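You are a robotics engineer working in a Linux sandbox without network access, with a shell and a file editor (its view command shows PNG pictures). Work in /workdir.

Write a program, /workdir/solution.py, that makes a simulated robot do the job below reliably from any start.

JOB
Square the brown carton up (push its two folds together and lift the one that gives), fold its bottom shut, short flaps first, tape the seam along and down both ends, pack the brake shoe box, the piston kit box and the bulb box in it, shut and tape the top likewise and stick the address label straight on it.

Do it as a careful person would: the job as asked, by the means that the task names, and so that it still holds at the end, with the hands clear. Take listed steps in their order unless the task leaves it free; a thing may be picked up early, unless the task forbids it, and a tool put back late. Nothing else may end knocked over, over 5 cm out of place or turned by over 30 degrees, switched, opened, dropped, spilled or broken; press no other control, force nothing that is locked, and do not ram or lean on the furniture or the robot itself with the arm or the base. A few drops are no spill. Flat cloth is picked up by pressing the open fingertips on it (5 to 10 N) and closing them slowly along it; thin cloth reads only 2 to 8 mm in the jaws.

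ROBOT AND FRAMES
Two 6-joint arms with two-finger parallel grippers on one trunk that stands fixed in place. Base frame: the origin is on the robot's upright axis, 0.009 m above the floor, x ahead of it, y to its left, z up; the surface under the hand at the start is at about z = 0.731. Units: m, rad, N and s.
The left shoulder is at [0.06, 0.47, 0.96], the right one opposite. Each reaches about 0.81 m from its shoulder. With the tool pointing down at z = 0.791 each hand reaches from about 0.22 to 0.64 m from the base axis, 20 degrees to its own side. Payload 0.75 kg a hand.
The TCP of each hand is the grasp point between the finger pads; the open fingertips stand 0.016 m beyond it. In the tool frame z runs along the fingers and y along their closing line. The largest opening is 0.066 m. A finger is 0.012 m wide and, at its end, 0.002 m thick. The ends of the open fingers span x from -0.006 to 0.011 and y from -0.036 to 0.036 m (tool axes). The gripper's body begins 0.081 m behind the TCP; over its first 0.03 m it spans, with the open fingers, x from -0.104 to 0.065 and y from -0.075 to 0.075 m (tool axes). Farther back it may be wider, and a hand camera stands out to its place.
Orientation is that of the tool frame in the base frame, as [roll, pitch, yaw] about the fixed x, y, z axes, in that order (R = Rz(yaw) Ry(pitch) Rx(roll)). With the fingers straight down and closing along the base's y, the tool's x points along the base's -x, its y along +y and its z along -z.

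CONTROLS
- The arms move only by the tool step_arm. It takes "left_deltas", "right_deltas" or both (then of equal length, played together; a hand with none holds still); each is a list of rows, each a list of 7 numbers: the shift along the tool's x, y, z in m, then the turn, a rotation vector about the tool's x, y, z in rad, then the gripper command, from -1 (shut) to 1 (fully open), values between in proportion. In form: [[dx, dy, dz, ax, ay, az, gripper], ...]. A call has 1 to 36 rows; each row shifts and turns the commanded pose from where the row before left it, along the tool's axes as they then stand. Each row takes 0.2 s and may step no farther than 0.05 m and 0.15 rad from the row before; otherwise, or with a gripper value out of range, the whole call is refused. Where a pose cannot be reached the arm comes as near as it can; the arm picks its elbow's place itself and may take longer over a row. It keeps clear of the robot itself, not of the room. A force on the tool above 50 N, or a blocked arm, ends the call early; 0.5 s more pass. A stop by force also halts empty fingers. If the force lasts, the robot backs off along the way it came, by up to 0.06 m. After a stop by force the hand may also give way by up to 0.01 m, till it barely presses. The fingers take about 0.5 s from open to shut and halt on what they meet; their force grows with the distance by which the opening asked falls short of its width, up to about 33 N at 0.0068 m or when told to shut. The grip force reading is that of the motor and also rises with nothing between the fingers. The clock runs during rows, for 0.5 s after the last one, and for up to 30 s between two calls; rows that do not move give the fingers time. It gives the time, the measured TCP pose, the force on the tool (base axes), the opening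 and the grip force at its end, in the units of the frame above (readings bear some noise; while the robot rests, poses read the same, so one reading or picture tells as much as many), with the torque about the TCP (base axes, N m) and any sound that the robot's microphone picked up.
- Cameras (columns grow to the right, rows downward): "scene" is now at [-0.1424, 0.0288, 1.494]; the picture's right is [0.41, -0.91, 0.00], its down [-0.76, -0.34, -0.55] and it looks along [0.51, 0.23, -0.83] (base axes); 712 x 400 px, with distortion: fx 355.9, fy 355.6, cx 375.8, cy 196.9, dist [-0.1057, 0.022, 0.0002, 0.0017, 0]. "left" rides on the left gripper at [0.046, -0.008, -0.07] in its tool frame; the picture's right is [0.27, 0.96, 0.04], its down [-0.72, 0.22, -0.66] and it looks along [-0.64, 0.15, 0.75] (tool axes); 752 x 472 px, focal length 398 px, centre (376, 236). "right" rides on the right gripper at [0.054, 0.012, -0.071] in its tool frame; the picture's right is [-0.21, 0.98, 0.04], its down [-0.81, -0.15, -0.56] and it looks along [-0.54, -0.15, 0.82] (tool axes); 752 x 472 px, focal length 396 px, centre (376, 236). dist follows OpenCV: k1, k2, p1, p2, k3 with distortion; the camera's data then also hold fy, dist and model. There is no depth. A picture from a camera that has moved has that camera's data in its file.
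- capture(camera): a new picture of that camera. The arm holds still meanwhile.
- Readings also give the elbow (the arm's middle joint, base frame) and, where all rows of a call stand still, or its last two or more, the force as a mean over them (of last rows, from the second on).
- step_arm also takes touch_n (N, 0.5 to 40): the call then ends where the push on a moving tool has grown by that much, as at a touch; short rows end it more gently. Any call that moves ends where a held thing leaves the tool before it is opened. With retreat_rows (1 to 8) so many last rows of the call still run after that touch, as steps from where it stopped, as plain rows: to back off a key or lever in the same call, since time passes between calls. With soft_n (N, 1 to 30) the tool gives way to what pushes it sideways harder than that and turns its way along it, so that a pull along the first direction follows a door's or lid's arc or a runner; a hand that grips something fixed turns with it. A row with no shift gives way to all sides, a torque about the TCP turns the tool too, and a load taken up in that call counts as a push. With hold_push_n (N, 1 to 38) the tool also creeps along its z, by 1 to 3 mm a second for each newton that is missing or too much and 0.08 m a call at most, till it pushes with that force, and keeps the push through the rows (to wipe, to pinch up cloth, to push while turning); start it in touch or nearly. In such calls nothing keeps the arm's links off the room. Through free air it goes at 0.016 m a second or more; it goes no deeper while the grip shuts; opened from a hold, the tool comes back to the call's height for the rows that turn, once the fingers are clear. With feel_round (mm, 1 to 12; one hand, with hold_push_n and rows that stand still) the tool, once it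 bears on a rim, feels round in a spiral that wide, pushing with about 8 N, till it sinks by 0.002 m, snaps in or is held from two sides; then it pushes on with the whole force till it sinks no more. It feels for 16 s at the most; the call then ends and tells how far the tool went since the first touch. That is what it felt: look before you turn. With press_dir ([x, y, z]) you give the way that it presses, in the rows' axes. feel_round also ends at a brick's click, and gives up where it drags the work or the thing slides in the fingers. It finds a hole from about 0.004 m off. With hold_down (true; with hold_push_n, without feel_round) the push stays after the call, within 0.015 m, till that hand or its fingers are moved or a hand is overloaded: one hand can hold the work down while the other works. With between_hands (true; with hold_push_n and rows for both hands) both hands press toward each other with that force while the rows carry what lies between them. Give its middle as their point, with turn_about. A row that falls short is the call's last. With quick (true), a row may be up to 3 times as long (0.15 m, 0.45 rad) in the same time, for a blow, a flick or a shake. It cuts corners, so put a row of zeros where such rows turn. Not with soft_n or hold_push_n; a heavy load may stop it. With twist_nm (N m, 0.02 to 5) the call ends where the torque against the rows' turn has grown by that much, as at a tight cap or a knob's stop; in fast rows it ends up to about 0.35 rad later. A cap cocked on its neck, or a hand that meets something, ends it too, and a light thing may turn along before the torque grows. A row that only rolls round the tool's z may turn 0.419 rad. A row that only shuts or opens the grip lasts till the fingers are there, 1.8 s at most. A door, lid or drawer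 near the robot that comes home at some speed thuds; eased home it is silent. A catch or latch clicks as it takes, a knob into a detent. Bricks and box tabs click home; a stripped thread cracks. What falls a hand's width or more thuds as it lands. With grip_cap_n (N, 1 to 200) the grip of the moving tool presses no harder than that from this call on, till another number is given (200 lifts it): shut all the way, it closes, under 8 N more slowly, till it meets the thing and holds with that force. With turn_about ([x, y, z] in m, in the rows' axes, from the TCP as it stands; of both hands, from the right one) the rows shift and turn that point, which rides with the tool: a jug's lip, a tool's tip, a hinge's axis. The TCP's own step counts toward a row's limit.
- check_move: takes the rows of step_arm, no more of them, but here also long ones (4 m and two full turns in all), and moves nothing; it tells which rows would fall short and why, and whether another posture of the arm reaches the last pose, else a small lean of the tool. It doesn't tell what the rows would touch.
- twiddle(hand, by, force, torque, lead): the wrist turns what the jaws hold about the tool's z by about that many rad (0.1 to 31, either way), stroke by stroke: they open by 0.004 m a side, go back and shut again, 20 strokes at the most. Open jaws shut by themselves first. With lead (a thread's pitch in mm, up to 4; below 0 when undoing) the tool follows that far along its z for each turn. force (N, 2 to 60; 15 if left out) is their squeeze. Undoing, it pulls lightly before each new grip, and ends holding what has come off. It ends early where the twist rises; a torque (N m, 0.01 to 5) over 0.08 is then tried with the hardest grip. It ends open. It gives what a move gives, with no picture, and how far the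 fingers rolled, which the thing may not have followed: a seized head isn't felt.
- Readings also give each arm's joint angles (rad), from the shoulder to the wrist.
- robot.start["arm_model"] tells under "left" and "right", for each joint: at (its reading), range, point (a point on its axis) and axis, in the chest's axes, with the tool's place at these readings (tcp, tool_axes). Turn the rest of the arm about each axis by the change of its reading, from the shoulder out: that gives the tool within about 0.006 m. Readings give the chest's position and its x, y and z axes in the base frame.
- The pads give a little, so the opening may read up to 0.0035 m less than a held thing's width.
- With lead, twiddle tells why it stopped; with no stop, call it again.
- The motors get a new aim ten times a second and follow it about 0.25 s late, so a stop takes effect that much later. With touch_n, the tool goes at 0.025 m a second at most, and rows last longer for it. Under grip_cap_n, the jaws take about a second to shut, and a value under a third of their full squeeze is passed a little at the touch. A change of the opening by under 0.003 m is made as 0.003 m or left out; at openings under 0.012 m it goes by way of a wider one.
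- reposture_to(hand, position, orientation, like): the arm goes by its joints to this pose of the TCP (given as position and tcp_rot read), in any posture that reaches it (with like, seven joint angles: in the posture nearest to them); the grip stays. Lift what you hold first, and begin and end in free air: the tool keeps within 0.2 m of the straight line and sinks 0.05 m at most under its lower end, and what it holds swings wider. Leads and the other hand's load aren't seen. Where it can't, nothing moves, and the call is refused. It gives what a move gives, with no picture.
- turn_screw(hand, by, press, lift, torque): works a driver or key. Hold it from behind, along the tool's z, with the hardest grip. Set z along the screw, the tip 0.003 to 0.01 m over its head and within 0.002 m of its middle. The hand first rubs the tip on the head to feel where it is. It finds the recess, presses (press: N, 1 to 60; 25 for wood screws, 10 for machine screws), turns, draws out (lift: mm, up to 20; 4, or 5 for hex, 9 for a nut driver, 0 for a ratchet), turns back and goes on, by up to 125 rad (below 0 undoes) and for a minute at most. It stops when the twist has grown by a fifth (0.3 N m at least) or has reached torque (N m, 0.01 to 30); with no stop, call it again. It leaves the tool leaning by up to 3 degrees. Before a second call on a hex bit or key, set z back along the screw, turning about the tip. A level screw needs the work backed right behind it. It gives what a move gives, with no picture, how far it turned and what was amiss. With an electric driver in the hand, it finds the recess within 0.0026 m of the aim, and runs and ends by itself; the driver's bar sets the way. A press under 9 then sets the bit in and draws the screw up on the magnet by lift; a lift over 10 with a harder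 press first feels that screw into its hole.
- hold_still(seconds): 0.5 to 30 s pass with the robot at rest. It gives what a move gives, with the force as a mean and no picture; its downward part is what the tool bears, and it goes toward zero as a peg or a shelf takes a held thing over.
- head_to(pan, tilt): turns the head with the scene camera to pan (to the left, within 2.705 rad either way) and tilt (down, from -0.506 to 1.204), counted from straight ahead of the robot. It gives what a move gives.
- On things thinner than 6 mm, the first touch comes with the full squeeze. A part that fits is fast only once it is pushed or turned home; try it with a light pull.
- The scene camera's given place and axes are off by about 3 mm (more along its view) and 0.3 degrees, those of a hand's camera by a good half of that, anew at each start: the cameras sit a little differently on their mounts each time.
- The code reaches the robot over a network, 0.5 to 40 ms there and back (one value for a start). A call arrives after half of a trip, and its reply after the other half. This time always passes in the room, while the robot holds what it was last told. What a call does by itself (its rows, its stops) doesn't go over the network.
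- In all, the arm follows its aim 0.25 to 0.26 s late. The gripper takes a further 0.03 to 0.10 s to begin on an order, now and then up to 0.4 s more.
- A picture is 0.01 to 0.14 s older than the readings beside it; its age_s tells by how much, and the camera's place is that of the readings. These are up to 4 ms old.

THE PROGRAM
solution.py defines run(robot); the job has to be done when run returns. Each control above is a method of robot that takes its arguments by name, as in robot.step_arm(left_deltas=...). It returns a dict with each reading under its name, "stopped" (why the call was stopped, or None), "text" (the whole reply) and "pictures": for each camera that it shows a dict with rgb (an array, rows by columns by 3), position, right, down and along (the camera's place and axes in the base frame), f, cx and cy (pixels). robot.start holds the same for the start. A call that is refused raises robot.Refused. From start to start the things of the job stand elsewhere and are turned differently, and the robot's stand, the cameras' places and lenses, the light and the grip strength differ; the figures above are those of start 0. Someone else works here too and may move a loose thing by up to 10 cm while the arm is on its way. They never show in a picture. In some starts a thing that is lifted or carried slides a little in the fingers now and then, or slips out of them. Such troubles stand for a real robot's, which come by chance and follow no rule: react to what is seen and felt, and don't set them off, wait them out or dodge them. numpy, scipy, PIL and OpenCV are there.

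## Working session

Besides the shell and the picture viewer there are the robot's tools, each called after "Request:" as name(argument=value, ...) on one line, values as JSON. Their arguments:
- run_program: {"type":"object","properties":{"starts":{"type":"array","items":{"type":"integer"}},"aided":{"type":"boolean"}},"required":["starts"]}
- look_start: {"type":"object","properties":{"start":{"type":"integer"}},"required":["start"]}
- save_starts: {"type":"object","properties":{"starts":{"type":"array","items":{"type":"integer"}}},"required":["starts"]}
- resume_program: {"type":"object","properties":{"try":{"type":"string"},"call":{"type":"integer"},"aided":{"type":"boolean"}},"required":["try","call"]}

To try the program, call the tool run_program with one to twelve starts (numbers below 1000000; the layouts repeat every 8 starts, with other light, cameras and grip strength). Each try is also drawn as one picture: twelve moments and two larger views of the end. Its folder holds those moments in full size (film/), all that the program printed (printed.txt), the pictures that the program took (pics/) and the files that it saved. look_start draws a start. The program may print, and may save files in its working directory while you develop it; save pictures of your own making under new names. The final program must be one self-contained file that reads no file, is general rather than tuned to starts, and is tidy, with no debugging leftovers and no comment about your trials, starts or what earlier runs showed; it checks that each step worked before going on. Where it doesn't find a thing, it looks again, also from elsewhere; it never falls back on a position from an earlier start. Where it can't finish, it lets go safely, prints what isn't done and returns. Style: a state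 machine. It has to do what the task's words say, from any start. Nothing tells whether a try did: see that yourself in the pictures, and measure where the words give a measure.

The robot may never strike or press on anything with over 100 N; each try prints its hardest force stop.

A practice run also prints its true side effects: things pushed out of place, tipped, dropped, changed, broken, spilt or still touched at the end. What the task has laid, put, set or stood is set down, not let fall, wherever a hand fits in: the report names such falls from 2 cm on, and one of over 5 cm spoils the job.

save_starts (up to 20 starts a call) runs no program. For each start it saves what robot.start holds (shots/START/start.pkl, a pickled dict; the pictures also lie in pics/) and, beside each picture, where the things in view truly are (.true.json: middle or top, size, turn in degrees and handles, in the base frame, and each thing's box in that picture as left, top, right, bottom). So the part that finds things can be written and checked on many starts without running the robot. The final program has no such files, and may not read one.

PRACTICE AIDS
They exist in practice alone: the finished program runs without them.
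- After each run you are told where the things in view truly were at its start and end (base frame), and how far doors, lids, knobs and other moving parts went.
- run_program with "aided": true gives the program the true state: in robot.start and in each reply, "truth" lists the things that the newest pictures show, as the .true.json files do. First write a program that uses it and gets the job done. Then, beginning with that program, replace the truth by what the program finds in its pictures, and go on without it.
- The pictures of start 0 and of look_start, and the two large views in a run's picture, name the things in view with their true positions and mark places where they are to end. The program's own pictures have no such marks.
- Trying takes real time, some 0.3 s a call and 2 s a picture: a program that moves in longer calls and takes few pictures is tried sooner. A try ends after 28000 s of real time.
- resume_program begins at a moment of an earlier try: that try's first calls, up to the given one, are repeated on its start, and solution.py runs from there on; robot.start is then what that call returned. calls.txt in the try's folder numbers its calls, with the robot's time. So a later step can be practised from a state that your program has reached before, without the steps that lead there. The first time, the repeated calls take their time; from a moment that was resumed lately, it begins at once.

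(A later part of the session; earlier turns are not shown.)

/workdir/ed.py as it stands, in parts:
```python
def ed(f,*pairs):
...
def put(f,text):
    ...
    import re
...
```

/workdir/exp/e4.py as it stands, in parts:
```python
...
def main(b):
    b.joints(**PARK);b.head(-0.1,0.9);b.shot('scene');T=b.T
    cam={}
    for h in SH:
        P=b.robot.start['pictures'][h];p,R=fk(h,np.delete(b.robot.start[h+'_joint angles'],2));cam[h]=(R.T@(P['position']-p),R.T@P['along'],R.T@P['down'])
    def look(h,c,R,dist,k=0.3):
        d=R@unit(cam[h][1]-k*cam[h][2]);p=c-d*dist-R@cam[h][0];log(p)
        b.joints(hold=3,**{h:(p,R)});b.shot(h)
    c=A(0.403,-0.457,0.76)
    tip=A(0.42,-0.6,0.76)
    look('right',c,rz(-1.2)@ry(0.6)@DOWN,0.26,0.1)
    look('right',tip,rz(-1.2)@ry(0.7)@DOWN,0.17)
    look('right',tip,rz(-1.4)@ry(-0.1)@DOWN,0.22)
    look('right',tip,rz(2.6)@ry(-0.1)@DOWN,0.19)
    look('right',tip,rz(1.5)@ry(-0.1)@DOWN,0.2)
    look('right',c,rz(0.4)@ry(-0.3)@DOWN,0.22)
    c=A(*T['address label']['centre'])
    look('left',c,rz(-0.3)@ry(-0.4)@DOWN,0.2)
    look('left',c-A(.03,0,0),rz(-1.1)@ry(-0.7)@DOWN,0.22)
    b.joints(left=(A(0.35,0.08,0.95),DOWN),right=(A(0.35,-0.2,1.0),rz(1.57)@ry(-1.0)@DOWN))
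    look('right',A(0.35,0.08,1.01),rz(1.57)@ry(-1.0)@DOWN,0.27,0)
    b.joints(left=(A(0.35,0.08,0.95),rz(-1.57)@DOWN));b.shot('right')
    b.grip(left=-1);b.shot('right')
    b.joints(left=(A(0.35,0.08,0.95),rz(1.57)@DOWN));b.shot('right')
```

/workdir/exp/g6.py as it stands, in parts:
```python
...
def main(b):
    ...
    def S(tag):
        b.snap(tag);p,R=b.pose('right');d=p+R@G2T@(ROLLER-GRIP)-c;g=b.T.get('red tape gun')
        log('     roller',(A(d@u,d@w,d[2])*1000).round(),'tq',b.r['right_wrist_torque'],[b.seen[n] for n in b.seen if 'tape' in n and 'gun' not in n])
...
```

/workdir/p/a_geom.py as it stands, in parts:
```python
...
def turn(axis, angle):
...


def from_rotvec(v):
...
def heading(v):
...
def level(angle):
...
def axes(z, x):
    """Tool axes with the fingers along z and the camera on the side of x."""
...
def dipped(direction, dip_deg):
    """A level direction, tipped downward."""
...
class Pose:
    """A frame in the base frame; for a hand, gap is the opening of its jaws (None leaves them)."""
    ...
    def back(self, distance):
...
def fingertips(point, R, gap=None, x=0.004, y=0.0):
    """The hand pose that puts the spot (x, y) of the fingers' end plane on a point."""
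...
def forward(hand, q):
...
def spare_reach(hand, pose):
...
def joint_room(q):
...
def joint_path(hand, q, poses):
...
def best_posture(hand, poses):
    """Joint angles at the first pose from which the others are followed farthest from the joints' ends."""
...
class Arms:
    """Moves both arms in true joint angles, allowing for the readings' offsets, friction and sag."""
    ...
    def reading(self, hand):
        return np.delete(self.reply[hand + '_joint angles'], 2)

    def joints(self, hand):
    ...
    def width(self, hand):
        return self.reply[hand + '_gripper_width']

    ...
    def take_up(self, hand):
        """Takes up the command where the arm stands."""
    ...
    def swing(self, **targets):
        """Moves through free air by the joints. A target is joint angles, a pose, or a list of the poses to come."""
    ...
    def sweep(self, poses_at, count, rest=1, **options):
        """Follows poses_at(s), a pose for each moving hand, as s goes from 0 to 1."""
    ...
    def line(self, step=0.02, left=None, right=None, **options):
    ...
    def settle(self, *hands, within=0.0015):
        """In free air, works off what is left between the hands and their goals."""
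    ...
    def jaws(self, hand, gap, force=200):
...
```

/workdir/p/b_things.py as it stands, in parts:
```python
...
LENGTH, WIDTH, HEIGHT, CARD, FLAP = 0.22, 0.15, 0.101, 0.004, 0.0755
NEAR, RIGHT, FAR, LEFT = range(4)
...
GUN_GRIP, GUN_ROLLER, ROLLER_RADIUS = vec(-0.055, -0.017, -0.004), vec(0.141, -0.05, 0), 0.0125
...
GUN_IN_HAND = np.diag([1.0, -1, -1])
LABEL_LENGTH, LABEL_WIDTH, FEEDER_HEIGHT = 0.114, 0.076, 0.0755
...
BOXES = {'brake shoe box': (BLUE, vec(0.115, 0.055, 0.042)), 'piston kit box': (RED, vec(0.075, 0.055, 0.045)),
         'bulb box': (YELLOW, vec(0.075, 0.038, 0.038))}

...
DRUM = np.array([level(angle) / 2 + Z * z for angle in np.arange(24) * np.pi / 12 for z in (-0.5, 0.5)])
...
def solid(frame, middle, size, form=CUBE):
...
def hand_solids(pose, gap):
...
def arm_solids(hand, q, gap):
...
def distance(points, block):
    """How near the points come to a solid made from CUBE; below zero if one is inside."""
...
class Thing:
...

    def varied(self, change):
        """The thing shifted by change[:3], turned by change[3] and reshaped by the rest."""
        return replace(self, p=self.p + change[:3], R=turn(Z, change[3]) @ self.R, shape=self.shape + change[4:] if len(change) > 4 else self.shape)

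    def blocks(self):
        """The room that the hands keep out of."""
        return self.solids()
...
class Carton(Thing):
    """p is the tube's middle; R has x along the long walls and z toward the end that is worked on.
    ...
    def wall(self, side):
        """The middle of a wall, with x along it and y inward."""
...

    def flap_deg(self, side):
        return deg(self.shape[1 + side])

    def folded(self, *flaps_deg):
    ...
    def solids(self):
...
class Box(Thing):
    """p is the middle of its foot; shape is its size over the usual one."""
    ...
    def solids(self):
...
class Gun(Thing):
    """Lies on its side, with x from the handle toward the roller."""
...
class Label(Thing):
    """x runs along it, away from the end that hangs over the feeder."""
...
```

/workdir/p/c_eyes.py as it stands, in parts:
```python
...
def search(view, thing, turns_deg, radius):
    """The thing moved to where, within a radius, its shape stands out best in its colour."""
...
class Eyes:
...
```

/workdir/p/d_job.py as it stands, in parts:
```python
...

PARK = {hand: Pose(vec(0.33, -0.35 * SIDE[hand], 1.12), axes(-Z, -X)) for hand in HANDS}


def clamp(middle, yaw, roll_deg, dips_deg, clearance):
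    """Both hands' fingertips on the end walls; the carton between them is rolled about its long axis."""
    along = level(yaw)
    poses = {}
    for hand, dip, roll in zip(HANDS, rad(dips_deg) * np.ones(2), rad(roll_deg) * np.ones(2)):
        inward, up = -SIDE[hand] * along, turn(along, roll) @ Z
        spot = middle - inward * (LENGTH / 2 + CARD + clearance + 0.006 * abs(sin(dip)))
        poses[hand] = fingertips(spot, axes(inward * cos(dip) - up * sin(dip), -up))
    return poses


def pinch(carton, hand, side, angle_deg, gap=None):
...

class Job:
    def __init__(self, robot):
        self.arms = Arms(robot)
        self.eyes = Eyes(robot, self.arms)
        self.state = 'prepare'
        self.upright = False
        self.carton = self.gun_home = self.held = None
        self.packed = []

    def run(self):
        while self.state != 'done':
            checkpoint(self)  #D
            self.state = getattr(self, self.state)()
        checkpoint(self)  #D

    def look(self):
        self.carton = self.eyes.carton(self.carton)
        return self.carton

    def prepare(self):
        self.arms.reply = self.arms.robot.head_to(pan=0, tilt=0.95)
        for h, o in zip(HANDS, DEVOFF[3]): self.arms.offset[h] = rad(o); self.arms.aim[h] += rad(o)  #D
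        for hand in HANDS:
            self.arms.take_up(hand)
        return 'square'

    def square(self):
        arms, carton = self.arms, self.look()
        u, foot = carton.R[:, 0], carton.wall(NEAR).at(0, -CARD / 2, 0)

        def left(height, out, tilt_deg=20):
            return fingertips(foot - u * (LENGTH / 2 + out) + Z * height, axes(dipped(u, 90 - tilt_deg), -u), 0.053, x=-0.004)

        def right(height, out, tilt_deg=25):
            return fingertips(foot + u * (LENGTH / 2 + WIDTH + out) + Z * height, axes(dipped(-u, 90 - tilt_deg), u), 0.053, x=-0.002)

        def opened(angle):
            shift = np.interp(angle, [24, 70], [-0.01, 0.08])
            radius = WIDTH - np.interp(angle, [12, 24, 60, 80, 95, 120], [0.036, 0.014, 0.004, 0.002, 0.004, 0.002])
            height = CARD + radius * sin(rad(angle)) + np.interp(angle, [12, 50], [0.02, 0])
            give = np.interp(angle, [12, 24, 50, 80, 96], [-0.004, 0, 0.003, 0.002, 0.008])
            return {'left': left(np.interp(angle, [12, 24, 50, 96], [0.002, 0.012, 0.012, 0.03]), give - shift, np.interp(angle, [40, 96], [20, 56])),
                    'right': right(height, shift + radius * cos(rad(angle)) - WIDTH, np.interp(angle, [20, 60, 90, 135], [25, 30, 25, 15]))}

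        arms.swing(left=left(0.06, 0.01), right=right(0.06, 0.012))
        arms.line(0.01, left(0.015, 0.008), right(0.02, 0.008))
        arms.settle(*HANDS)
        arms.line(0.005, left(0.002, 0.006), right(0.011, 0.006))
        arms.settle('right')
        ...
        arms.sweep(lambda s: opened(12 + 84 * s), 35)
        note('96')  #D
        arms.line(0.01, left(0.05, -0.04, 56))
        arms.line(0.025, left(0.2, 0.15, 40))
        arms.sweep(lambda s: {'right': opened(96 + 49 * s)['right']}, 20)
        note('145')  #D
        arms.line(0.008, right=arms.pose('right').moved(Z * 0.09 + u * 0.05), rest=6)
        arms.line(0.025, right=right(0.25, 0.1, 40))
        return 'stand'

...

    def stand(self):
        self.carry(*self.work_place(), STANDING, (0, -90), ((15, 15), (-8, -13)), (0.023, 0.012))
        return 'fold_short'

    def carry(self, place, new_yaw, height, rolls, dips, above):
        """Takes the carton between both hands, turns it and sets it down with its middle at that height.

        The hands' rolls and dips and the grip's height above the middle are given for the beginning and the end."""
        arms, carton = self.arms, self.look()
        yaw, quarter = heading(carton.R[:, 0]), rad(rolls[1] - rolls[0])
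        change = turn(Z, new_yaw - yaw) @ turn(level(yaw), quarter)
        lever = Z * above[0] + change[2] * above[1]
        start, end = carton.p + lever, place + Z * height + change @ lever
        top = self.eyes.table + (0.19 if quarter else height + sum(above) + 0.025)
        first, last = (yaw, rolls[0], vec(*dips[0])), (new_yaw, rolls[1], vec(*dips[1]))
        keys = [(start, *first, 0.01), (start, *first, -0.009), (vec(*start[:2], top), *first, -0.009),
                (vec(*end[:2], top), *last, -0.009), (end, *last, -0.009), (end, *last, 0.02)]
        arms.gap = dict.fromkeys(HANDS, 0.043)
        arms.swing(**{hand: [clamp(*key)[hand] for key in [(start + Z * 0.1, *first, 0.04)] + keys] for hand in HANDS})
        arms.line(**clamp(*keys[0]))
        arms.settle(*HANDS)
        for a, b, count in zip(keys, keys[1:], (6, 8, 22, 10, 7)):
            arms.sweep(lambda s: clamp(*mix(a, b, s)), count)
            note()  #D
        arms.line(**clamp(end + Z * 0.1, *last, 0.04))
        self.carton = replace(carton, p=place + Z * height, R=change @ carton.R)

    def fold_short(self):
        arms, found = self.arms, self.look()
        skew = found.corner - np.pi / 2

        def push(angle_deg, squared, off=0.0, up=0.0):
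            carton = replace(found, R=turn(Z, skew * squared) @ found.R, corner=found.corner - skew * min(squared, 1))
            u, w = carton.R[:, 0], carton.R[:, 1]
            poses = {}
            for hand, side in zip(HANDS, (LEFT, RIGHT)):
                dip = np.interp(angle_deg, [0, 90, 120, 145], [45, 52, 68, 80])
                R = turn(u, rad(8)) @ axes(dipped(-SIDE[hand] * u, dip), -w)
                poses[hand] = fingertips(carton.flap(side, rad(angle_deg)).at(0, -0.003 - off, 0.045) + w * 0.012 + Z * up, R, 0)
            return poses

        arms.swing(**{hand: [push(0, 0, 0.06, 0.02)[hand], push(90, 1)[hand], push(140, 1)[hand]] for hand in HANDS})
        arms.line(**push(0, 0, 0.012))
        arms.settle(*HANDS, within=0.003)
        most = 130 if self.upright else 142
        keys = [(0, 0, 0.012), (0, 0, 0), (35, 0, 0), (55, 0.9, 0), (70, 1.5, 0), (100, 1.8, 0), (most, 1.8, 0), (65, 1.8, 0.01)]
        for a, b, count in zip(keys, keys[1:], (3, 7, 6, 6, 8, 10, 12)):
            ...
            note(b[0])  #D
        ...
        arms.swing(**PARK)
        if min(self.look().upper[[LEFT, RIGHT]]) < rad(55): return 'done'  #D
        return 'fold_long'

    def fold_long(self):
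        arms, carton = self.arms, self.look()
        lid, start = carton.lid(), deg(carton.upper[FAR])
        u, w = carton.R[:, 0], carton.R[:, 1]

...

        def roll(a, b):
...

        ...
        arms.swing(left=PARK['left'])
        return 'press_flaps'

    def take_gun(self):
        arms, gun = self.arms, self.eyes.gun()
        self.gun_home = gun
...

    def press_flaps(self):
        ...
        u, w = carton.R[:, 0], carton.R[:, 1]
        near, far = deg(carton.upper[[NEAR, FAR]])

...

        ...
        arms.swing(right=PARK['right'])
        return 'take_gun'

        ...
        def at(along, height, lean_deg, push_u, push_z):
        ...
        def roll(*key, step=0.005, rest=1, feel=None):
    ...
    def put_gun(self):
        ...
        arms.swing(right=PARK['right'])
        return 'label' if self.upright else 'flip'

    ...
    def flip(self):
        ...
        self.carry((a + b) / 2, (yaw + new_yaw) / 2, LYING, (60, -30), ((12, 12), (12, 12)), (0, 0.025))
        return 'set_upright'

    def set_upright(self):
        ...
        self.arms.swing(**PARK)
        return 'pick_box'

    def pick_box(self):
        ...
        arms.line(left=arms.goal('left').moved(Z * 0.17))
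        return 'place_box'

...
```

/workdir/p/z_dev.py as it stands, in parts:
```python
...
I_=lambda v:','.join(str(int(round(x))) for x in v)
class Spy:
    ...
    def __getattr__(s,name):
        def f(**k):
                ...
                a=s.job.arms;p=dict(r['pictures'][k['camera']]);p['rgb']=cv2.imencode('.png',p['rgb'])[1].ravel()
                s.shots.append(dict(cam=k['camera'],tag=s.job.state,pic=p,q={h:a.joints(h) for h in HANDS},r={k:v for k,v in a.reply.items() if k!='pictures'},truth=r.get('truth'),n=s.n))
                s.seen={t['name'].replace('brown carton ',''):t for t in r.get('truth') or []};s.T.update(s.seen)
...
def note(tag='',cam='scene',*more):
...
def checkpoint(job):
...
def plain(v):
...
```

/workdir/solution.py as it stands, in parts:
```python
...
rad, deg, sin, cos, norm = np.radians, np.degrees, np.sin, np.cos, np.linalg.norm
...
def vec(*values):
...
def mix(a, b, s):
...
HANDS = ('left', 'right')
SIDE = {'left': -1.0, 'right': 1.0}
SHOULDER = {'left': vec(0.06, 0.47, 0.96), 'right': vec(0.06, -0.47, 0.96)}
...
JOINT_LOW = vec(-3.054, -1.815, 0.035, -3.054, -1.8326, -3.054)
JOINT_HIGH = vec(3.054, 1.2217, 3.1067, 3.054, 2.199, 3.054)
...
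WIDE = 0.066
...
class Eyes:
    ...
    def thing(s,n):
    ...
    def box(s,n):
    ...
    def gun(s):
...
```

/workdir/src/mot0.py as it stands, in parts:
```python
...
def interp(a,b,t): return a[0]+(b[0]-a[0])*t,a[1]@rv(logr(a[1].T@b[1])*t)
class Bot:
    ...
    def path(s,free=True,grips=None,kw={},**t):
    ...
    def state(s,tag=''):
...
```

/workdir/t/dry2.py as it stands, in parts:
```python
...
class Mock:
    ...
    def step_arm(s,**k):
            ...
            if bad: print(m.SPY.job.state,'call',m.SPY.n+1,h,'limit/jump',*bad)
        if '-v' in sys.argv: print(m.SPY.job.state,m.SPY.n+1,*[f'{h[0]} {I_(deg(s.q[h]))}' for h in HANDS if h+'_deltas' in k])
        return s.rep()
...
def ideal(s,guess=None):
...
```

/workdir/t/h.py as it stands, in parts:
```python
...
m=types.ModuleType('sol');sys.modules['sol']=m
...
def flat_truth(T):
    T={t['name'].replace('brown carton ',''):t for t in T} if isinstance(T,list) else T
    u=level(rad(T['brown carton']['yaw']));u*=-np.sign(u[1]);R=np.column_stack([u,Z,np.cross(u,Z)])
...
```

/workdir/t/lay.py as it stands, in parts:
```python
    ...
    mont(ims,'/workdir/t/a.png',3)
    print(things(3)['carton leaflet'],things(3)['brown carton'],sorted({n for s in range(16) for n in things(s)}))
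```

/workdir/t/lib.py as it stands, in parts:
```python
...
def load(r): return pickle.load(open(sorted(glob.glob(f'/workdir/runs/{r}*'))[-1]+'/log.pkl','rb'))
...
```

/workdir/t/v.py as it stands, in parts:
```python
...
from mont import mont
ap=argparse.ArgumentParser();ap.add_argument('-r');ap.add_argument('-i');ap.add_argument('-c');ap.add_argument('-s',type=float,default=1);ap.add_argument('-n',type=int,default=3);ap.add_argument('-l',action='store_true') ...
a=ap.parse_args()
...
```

```bash
cd /workdir && python3 - <<'E'
s=open('p/d_job.py').read()
import re
def get(name):
    i=s.index('    def '+name+'(');m=re.search(r'\n(?=    def |\n\n*\Z)',s[i+10:]);return s[i:i+10+m.start()].rstrip('\n')+'\n\n'
head=s[:s.index('class Job:')]
head+='''def viewing(hand, target, aside_deg, dip_deg, roll_deg, away):
    """The hand pose from which its camera sees a target above the fingers."""
    sight = dipped(level(heading(target - SHOULDER[hand]) + SIDE[hand] * rad(aside_deg)), dip_deg)
    R = turn(sight, SIDE[hand] * rad(roll_deg)) @ axes(sight, -Z) @ turn(Y, rad(28))
    return Pose(target - sight * away - R @ vec(0.05, 0, -0.07), R, WIDE)


def box_grip(box):
    """The left hand across a box, leaning along it as it will in the carton."""
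    along = box.R[:, 0] * -np.sign(box.R[1, 0])
    spot = box.p + along * max(0, box.size[0] / 2 - 0.036) + Z * (box.size[2] - BOX_BITE)
    return fingertips(spot, axes(dipped(along, 65), -along), box.size[1] + 0.016, x=0)


def box_slot(carton, slot, size, height):
    """The left hand with a box at a height over its place: slots 1 and -1 are at the carton's ends, 0 between them."""
    w = carton.R[:, 1]
    lean, aside = mix((rad(12), 0), (rad(18) * slot, 0.059 * slot), np.interp(height, [0.06, 0.18], [1, 0]))
    spot = carton.at(aside, 0.026, 1.5 * CARD - HEIGHT / 2 + height + size[2] - BOX_BITE + abs(sin(lean)) * size[1] / 2)
    return fingertips(spot, turn(w, -lean) @ axes(dipped(w, 65), -w), x=0)


'''
head=head.replace("for hand in HANDS}\n","""for hand in HANDS}
VIEWPOINTS = ((0, 55, 0, 0.36), (-35, 55, 10, 0.3), (-30, 65, 80, 0.3), (0, 75, 130, 0.3), (20, 60, 60, 0.22), (35, 55, -10, 0.3),
              (30, 65, -80, 0.3), (0, 75, -130, 0.3), (-20, 60, -60, 0.22))
BOX_BITE = 0.02
""",1)
new=head+'''class Job:
    """A state machine: each state is a method that does one step, checks it and names the next state."""

    def __init__(self, robot):
        self.arms = Arms(robot)
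        self.eyes = Eyes(robot, self.arms)
        self.state = 'survey'
        self.upright = False
        self.table = self.carton = self.gun = self.label = None
        self.boxes = []

    def run(self):
        while self.state != 'done':
            checkpoint(self)  #D
            self.state = getattr(self, self.state)()
        checkpoint(self)  #D

    def look(self):
        self.carton = self.eyes.follow(self.carton)
        return self.carton

    def survey(self):
        arms, eyes = self.arms, self.eyes
        arms.reply = arms.robot.head_to(pan=0, tilt=0.95)
        for hand in HANDS:
            arms.take_up(hand)
        arms.swing(**PARK)
        views = [eyes.view()]
        carton = eyes.find_carton(views[0])
        for hand in HANDS:
            for viewpoint in VIEWPOINTS:
                pose = viewing(hand, carton.at(SIDE[hand] * 0.06, 0, 0), *viewpoint)
                if spare_reach(hand, pose) > 0.02 and joint_room(best_posture(hand, [pose])) > 0.1:
                    arms.swing(**{hand: pose})
                    views.append(eyes.view(hand))
            arms.swing(**{hand: PARK[hand]})
        self.carton, shares = eyes.calibrate(views + [eyes.view()], carton)
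        self.table, self.gun, self.label, self.boxes = eyes.find_rest(self.carton)
        return 'square'

'''+get('square').replace("        return 'stand'","        self.carton = carton.varied(vec(0, 0, 0, 0, rad(81), 0, 0, 0, 0, 0))\n        return 'stand'")+'''    def stand(self):
        self.carry(WORK_PLACE, (0, 13, 13, 0.023), (-90, -8, -13, 0.012))
        return 'fold_short'

    def free_place(self, carton, place, needs):
        """The carton set down as near to a place as leaves room for it and for the hands' poses that needs() lists."""
        blocks = [block for thing in (self.gun, self.label, *self.boxes) for block in thing.blocks()]
        wish, play = np.array(place).T
        foot = np.min(np.vstack(carton.solids())[:, 2])
        carton = carton.varied(vec(*wish[:2] - carton.p[:2], self.table.p[2] - foot, wish[2] - heading(carton.R[:, 0])))
        corners = (np.vstack(carton.solids()) - carton.p) @ carton.R

        def merit(change):
            moved = carton.varied(change)
            hull = solid(moved, (corners.max(0) + corners.min(0)) / 2, np.ptp(corners, axis=0))
            margins = [min(distance(hull, block), distance(block, hull)) - 0.01 for block in blocks]
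            margins.append((moved.p - self.table.p) @ self.table.R[:, 0] - 0.025)
            for hand, pose in needs(moved):
                points = np.vstack(hand_solids(pose, CLAMP_GAP))
                margins += [spare_reach(hand, pose) - 0.015, min(distance(points, block) for block in blocks) + 0.005]
            return -np.sum(np.minimum(np.array(margins) - 0.02, 0) ** 2) - 0.02 * norm(change * (1, 1, 1, 0.15)) ** 2

        steps = np.linspace(-1, 1, 7)
        return carton.varied(max((np.insert(play * (x, y, yaw), 2, 0) for x in steps for y in steps for yaw in steps[::3]), key=merit))

    def carry(self, place, first, last, needs=lambda carton: []):
        """Takes the carton between both hands and sets it down near a place, rolled as the hands roll.

        first and last hold the hands' roll, their two dips and the grip's height over the carton's middle."""
        arms, carton = self.arms, self.look()
        quarter = turn(carton.R[:, 0], rad(last[0] - first[0]))
        lever = Z * first[3] + quarter[2] * last[3]
        corners = np.vstack(carton.solids()) - carton.p - lever
        goal = self.free_place(replace(carton, R=quarter @ carton.R), place, lambda moved: [
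            *needs(moved), *clamp(moved.at(*carton.R.T @ lever), heading(moved.R[:, 0]), last[0], last[1:3], 0.01).items()])

        def hands(s, clearance, lift=0.0):
            middle, yaw, roll, *dips = mix(*[(end.at(*carton.R.T @ lever), heading(end.R[:, 0]), *grip[:3])
                                             for end, grip in ((carton, first), (goal, last))], s)
            middle[2] = self.table.p[2] + lift - np.min(corners @ turn(carton.R[:, 0], rad(roll - first[0]))[2])
            return clamp(middle, yaw, roll, dips, clearance)

        arms.swing(**{hand: [hands(0, 0.04, 0.1)[hand], hands(0.5, 0)[hand], hands(1, 0)[hand]] for hand in HANDS})
        arms.line(**hands(0, 0.012))
        arms.settle(*HANDS)
        arms.line(0.004, **hands(0, -SQUEEZE))
        arms.line(0.006, **hands(0, -SQUEEZE, 0.028))
        note('lifted')  #D
        arms.sweep(lambda s: hands(s, -SQUEEZE, 0.028), 24)
        note('moved')  #D
        arms.line(0.005, **hands(1, -SQUEEZE, 0.002))
        arms.line(0.005, **hands(1, 0.015, 0.002))
        arms.line(**hands(1, 0.04, 0.1))
        self.carton = goal

'''+get('fold_short').replace('found.corner - np.pi','found.shape[0] - np.pi').replace("replace(found, R=turn(Z, skew * squared) @ found.R, corner=found.corner - skew * min(squared, 1))","replace(found, R=turn(Z, skew * squared) @ found.R, shape=found.shape - np.eye(6)[0] * skew * min(squared, 1))").replace("        if min(self.look().upper[[LEFT, RIGHT]]) < rad(55): return 'done'  #D\n","        self.carton = found.folded(0, 68, 0, 68)\n")\
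+get('fold_long').replace("deg(carton.upper[FAR])","carton.flap_deg(FAR)").replace("        return 'press","        self.carton = carton.folded(0, 86, 36, 86)\n        return 'press")\
+get('press_flaps').replace("deg(carton.upper[[NEAR, FAR]])","carton.flap_deg(NEAR), carton.flap_deg(FAR)").replace("        return 'take","        self.carton = carton.folded(90, 90, 90, 90)\n        return 'take")\
+get('take_gun').replace("self.eyes.gun()","self.eyes.follow(self.gun)").replace('gun_home','gun')+get('tape')+get('put_gun').replace('gun_home','gun').replace("'label' if","'take_label' if").replace("'flip'","'tip_over'")+'''    def tip_over(self):
        self.carry(REST_PLACE, (60, 12, 12, 0), (-30, 12, 12, 0.03),
                   lambda carton: clamp(carton.at(0, -0.036, -0.026), heading(carton.R[:, 0]), 80, (12, 12), 0.01).items())
        return 'set_upright'

    def set_upright(self):
        def needs(carton):
            carton = replace(carton, R=carton.R * (1, -1, -1))
            return [('left', box_slot(carton, slot, self.boxes[0].size, height)) for slot, height in ((0, 0.21), (0, 0.06), (-1, 0.06))]

        self.carry(PACK_PLACE, (80, 12, 12, 0.036), (-10, 13, 13, 0.026), needs)
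        self.carton = Carton(self.carton.p, self.carton.R * (1, -1, -1), vec(np.pi - self.carton.shape[0], 0, 0, 0, 0, np.pi / 2))
        self.upright = True
        self.arms.swing(**PARK)
        return 'pick_box'

    def pick_box(self):
        arms = self.arms
        self.boxes = sorted(map(self.eyes.follow, self.boxes), key=lambda box: box.p[0])
        grip = box_grip(self.boxes[0])
        arms.swing(left=grip.moved(Z * 0.1))
        arms.line(left=grip.moved(Z * 0.035))
        arms.settle('left')
        note('above', 'left')  #D
        arms.line(0.006, left=grip)
        arms.jaws('left', 0, 7.5)
        note('grip')  #D
        arms.line(0.008, left=arms.goal('left').moved(Z * 0.06))
        note('lifted')  #D
        return 'place_box'

    def place_box(self):
        arms, carton = self.arms, self.look()
        size, slot = self.boxes[0].size, (0, -1, 1)[len(self.boxes) - 1]

        def above(height):
            return box_slot(carton, slot, size, height)

        arms.swing(left=above(0.21).moved(carton.R @ vec(-0.25, 0.05, 0)))
        arms.line(left=above(0.21))
        arms.settle('left', within=0.002)
        note('over')  #D
        arms.sweep(lambda s: {'left': above(0.21 - 0.17 * s)}, 14)
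        arms.line(0.005, left=above(0), rest=3)
        note('down')  #D
        arms.jaws('left', size[1] + 0.01)
        arms.sweep(lambda s: {'left': above(0.2 * s)}, 16)
        arms.line(left=above(0.21).moved(carton.R @ vec(-0.25, 0.05, 0)))
        note('out')  #D
        self.boxes.pop(0)
        return 'pick_box' if self.boxes else 'shift'

    def shift(self):
        self.carry(WORK_PLACE, (0, 12, 12, 0.024), (0, 12, 12, 0))
        return 'fold_short'

    def take_label(self):
        arms, label = self.arms, self.eyes.follow(self.label)
        along = label.R[:, 0]
        grip = fingertips(label.at(0.014 - LABEL_LENGTH / 2, 0, 0), axes(dipped(along, 18), label.R[:, 1]), 0.02, x=0)
        arms.swing(left=grip.back(0.06).moved(Z * 0.1))
        arms.line(left=grip.back(0.04))
        arms.line(0.006, left=grip)
        arms.settle('left')
        arms.jaws('left', 0)
        grip = replace(grip, gap=0)
        arms.line(0.006, left=grip.moved(Z * 0.05 - along * 0.08))
        arms.line(0.01, left=grip.moved(Z * 0.14 - along * 0.13))
        return 'lay_label'

    def lay_label(self):
        arms, carton = self.arms, self.look()
        lid, u, w = carton.lid(), carton.R[:, 0], carton.R[:, 1]

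        def left(angle_deg, gap=0.0):
            spot = lid.at(LABEL_LENGTH / 2 - 0.1 * cos(rad(angle_deg)), 0, 0.005 + 0.1 * sin(rad(angle_deg)))
            return fingertips(spot, axes(dipped(u, 22), w), gap, x=0)

        arms.swing(left=left(35).moved(Z * 0.04))
        arms.line(0.01, left=left(35).moved(Z * 0.01))
        arms.settle('left')
        arms.sweep(lambda s: {'left': left(35 * (1 - s))}, 15)
        arms.jaws('left', 0.008)
        arms.line(0.004, left=left(0, 0.008).moved(-u * 0.03))
        arms.line(left=left(0, 0.008).moved(-u * 0.08 + Z * 0.08))
        return 'rub_label'

    def rub_label(self):
        arms, lid = self.arms, self.look().lid()
        spots = [fingertips(lid.at(along, 0, 0), axes(dipped(lid.R[:, 0], 65), -Z), 0.04, x=0.009) for along in np.linspace(0.047, -0.047, 6)]
        arms.swing(left=spots[-1].moved(Z * 0.06))
        for spot in spots:
            arms.line(left=spot.moved(Z * 0.012))
            arms.line(0.006, left=arms.pressing('left', spot, -Z * 9), rest=2)
            arms.line(0.01, left=spot.moved(Z * 0.015))
        arms.line(left=spots[-1].moved(Z * 0.08))
        arms.swing(**PARK)
        return 'done'


'''
new=new.replace("BOX_BITE = 0.02\n","""WORK_PLACE = ((0.395, 0.015), (-0.09, 0.03), (rad(-63), 0))
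REST_PLACE = ((0.38, 0.05), (-0.08, 0.08), (rad(-75), 0.2))
PACK_PLACE = ((0.35, 0.05), (-0.04, 0.06), (rad(-90), 0.17))
CLAMP_GAP, SQUEEZE, BOX_BITE = 0.043, 0.01, 0.02
""")
open('p/d_job.py','w').write(new)
E
PYTHONPATH=. python3 - <<'E'
from ed import *
put('d_job.py','''
def clamp(middle, yaw, roll_deg, dips_deg, clearance):
    """Both hands' fingertips on the end walls; they hold only while the dips stay under about 16 degrees."""
    along = level(yaw)
    up, poses = turn(along, rad(roll_deg)) @ Z, {}
    for hand, dip in zip(HANDS, rad(dips_deg)):
        inward = -SIDE[hand] * along
        spot = middle - inward * (LENGTH / 2 + CARD + clearance + 0.006 * abs(sin(dip)))
        poses[hand] = fingertips(spot, axes(inward * cos(dip) - up * sin(dip), -up), CLAMP_GAP)
    return poses
''')
ed('b_things.py',"    def flap_deg(self, side):",'''    def varied(self, change):
        """As the angle between the walls changes, the near wall stays where it is."""
        moved, reshaped = super().varied(change[:4]), super().varied(change)
        return replace(reshaped, p=reshaped.p + moved.wall(NEAR).p - reshaped.wall(NEAR).p)

    def flap_deg(self, side):''')
ed('z_dev.py',"q={h:a.joints(h) for h in HANDS},r={k:v for k,v in a.reply.items() if k!='pictures'}","off=dict(a.offset),err=dict(s.job.eyes.mount_error),job=plain({k:v for k,v in s.job.__dict__.items() if k not in('arms','eyes')}),r={k:v for k,v in {**a.reply,**r}.items() if k not in('pictures','truth')}")
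E
cat > t/dry3.py <<'E'
# offline dry run with collision check on the layouts. dry3.py [layouts] [-s state,..] [-t mm] [-v]
exec(open('/workdir/t/h.py').read())
import argparse;from scipy.spatial import ConvexHull,cKDTree
ap=argparse.ArgumentParser();ap.add_argument('L',nargs='?',default='01234567');ap.add_argument('-s');ap.add_argument('-t',type=float,default=10);ap.add_argument('-v',action='store_true');ap.add_argument('-x');ap.add_argument('-k',action='store_true');A=ap.parse_args()
m.note=lambda *a,**k:None;m.checkpoint=lambda j:None;m.log=lambda *a:None
if A.x: exec(A.x,m.__dict__)
def dense(V,step):
    out=[V]
    for a,b,c in V[ConvexHull(V).simplices]:
        n=int(max(norm(b-a),norm(c-a),norm(c-b))/step)+1;out.append([a+(b-a)*i/n+(c-a)*j/n for i in range(n+1) for j in range(n+1-i)])
    out=np.vstack(out);_,i=np.unique(np.round(out/step).astype(int),axis=0,return_index=True);return np.vstack([V,out[i]])
O=Pose(np.zeros(3),np.eye(3));HS=[dense(v,0.012) for v in hand_solids(O,0)];NAMES=['f','f','rail','cam','motor','wrist']
def layout(n):
    T={t['name']:t for f in glob.glob(f'/workdir/shots/{n+8}/pics/*.true.json')+glob.glob(f'/workdir/shots/{n}/pics/*.true.json') for t in json.load(open(f))['things']}
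    X_=json.load(open('/workdir/t/extra.json')).get(str(n),{});T={**X_,**T};z=T['bulb box']['foot_top_z'][0]
    P=lambda k,h,d=0:(vec(*T[k]['centre'][:2],z+h),turn(Z,rad(T[k]['yaw']+d)))
    T['brown carton']['centre'][2]=z+0.002;lab=Label(*P('address label',FEEDER_HEIGHT,90));lf=Pose(*P('carton leaflet',0,90))
    return dict(carton=flat_truth(T),table=Pose(vec([.27,.22,.32,.22,.27,.32,.27,.27][n],0,z),lf.R),gun=Gun(*P('red tape gun',0.029)),label=lab,leaf=lf,
        boxes=[Box(*P(k,0),T[k]['size'][0]/BOXES[k][1][0],k) for k in BOXES])
class Mock:
    class Refused(Exception): pass
    def __init__(s,n):
        s.start=pickle.load(open(f'/workdir/shots/{n}/start.pkl','rb'));s.W=layout(n);s.q={h:np.delete(s.start[h+'_joint angles'],2) for h in HANDS};s.g={h:WIDE for h in HANDS};s.cmd={h:forward(h,s.q[h]) for h in HANDS};s.worst={};s.t=0;s.held={}
    def rep(s):
        r=dict(s.start,stopped=None,text='heard: rip');a=s.job.arms
        for h in HANDS: r[h+'_joint angles']=list(np.insert(a.aim[h],2,0));r[h+'_gripper_width']=s.width(h)
        return r
    def width(s,h):
        st=s.job.state
        return max(s.g[h],s.job.boxes[0].size[1] if h=='left' and st in('pick_box','place_box') else 0.022 if h=='right' and st in('take_gun','tape','put_gun') else 0.003 if st=='fold_long' else 0)
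    def say(s,key,d):
        if d*1000<A.t:
            f=[x for x in traceback.extract_stack() if x.filename=='s' and hasattr(Job,x.name) and x.name!='run'][-1]
            key=(s.job.state+'^'*s.job.upright,key);s.worst[key]=min(s.worst.get(key,(9,)),(d,f.lineno-getattr(Job,f.name).__code__.co_firstlineno))
    def pts(s,h):
        P=forward(h,s.q[h]);g=s.width(h);out=[(n,P.p+(V+Y*g/2*k)@P.R.T) for n,V,k in zip(NAMES,HS,(-1,1,0,0,0,0))];st=s.job.state
        fa=arm_solids(h,s.q[h],g)[6];out.append(('arm',np.vstack([fa[::2]+(fa[1::2]-fa[::2])*t for t in np.linspace(0,0.92,12)])))
        if s.g[h]<0.001 and h=='right' and st in('take_gun','tape','put_gun'):
            G=Gun(P.at(*GUN_IN_HAND@-GUN_GRIP),P.R@GUN_IN_HAND);out+=[('GUN',np.vstack(G.solids())),('ROLLER',solid(G,GUN_ROLLER,(.025,.025,.058),DRUM))]
        if s.g[h]<0.001 and h=='left' and st in('pick_box','place_box'):
            b=s.job.boxes[0];loc=s.held.setdefault(b.name,(dense(b.solids()[0],0.015)-P.p)@P.R);out.append(('BOX',P.p+loc@P.R.T))
        return out
    def check(s,hands):
        j=s.job;W=s.W;st=j.state;z=W['table'].p[2];c=j.carton or W['carton']
        if A.s and st not in A.s.split(',') or A.k: return
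        P={h:s.pts(h) for h in HANDS};lf=W['leaf']
        obs=[('leaf',solid(Pose(lf.at(-0.096,0,0),lf.R@turn(Y,rad(36))),Z*0.163,(0.004,0.42,0.327))),('deck',solid(O,(-0.13,0,0.54),(0.6,1.2,0.6))),('table',solid(W['table'],(0.3,0,-0.1),(0.6,2,0.2))),('fence',solid(lf,(-0.3,0.73,0.1),(0.8,0.2,0.54)))]
        obs+=[('feeder',b) for b in W['label'].blocks()]+[(b.name[:3],b.solids()[0]) for b in (j.boxes[st in('pick_box','place_box','fetch_box'):] if j.table else W['boxes'])]
        if st not in('take_gun','tape','put_gun'): obs+=[('gun',b) for b in W['gun'].blocks()]
        carrying=[x.name for x in traceback.extract_stack()]
        if not('carry' in carrying and 'swing' not in carrying) and st!='square':
            cs=c.solids();obs+=[('wall',b) for b in cs[::3]]
            if 'swing' in carrying or 'box' in st: obs+=[('flap',b) for b in cs[1::3]]
        for h in hands:
            al=np.vstack([v for n,v in P[h]])
            for on,B in obs:
                if distance(al,B)*1000<A.t:
                    for n,V in P[h]:
                        if on=='table' and n in('GUN','ROLLER','BOX') or on=='wall' and n in('f','ROLLER','BOX') and 'swing' not in carrying: continue
                        s.say(f'{h[0]}.{n}-{on}',distance(V,B))
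        L,R=P.values();tr=cKDTree(np.vstack([v for n,v in L]));own=np.concatenate([[n]*len(v) for n,v in L])
        for n,V in R:
            d,i=tr.query(V,distance_upper_bound=0.05)
            if d.min()<0.05: s.say(f'r.{n}-l.{own[i[d.argmin()]]}',d.min()-0.006)
    def step_arm(s,**k):
        hs=[h for h in HANDS if h+'_deltas' in k];N=len(k[hs[0]+'_deltas']);assert N<=36;s.t+=N*0.2+0.5
        for i in range(N):
            for h in hs:
                r=np.array(k[h+'_deltas'][i]);P=s.cmd[h];P=s.cmd[h]=Pose(P.at(*r[:3]),P.R@from_rotvec(r[3:6]));q=joint_path(h,s.q[h],[P])[0];assert abs(r[6])<=1
                if not A.s or s.job.state in A.s:
                    if s.t>6: s.say(h[0]+'.reach',spare_reach(h,P)-0.01)
                    s.say(h[0]+'.q%d'%(1+np.minimum(q-JOINT_LOW,JOINT_HIGH-q).argmin()),deg(joint_room(q))/1000);s.say(h[0]+'.jump',(0.45-np.abs(q-s.q[h]).max())/10)
                s.q[h]=q;s.g[h]=0.033*(r[6]+1)
            if i%2==0 or i==N-1: s.check(hs)
        if A.v and (not A.s or s.job.state in A.s): print(s.job.state,*[f'{h[0]} {I_(deg(s.q[h]))}' for h in hs])
        return s.rep()
    def reposture_to(s,hand,like,**k):
        s.q[hand]=np.delete(like,2);s.cmd[hand]=forward(hand,s.q[hand]);return s.rep()
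    def __getattr__(s,n): return lambda **k:s.rep()
Arms.command=lambda s,h:s.aim[h]
_p=Arms.pressing
def pressing(s,hand,pose,force,point=None):
    s.robot.say(hand[0]+'.reach',spare_reach(hand,_p(s,hand,pose,force,point))-0.01);return pose
Arms.pressing=pressing
class Ideal(Eyes):
    view=lambda s,*a:None
    follow=lambda s,t,*a,**k:t
    def find_carton(s,v): return s.robot.W['carton']
    def calibrate(s,v,c): s.robot.nv=len(v);return c,[1]
    def find_rest(s,c): return [s.robot.W[k] for k in('table','gun','label')]+[list(s.robot.W['boxes'])]
if os.path.exists('/workdir/t/ideal.py'): exec(open('/workdir/t/ideal.py').read())
m.Eyes=Ideal
def one(n):
    r=Mock(n);j=r.job=Job(r);out=[];places=[]
    try:
        while j.state!='done':
            st=j.state;j.state=getattr(j,st)()
            if st in('stand','tip_over','set_upright','shift'): places.append(f'({I_([*j.carton.p[:2]*1000,deg(heading(j.carton.R[:,0]))])})')
            if st==A.s=='survey': break
    except Trouble as e: out.append(f'  {st}: {e} '+str([x.lineno-getattr(Job,x.name).__code__.co_firstlineno for x in traceback.extract_tb(e.__traceback__) if hasattr(Job,x.name)]))
    by={}
    for (st,k),(d,ln) in r.worst.items(): by.setdefault(st,[]).append(f'{k} {d*1000:.0f}@{ln}')
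    return '\n'.join([f'L{n} t={r.t:.0f} views {r.nv} '+' '.join(places)]+[f'  {st}: '+', '.join(v) for st,v in by.items()]+out)
from multiprocessing import Pool
with Pool(2) as p:
    for o in p.imap(one,map(int,A.L)): print(o)
E
grep -h -o '"name": "[a-z ]*"' shots/*/pics/*.true.json | sort | uniq -c | head -30; cat t/lay.py | head -20
```

```text
     48 "name": "address label"
     48 "name": "brake shoe box"
     48 "name": "brown carton back bottom flap"
     48 "name": "brown carton back top flap"
     48 "name": "brown carton back wall"
     48 "name": "brown carton front bottom flap"
     48 "name": "brown carton front top flap"
     48 "name": "brown carton inside"
     48 "name": "brown carton left bottom flap"
     48 "name": "brown carton left top flap"
     48 "name": "brown carton left wall"
     42 "name": "brown carton"
     48 "name": "bulb box"
     27 "name": "carton leaflet"
     27 "name": "label feeder"
     48 "name": "piston kit box"
     27 "name": "red tape gun"
exec(open('/workdir/t/lib.py').read())
import json
def things(s):
    T={}
    for f in glob.glob(f'/workdir/shots/{s}/pics/*.true.json'):
        for t in json.load(open(f))['things']: T[t['name']]=t
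    return T
if __name__=='__main__':
    ims=[]
    for s in range(8):
        im=np.full((330,520,3),255,np.uint8);px=lambda p:(int(240-p[1]*400),int(370-p[0]*400))
        for x in np.arange(0.1,0.9,0.1): cv2.line(im,px((x,0.6)),px((x,-0.7)),(225,225,225));cv2.putText(im,'%.1f'%x,px((x,0.6)),0,0.35,(0,0,0))
        for y in np.arange(-0.6,0.6,0.1): cv2.line(im,px((0.1,y)),px((0.9,y)),(225,225,225) if abs(y)>0.01 else (150,150,150))
        cv2.line(im,px((0.17,0.6)),px((0.17,-0.7)),(0,0,0))
        for ss,th in((s,2),(s+8,1)):
            T=things(ss)
            for n,t in T.items():
                if 'size' not in t or 'inside' in n: continue
                R=rz(rad(t.get('yaw',0)));c=A(*t['centre']);h=A(*t['size'])/2
                col={'brake':(255,0,0),'pisto':(0,0,255),'bulb ':(0,200,200),'red t':(0,128,255),'brown':(40,80,130)}.get(n[:5],(90,90,90))
```

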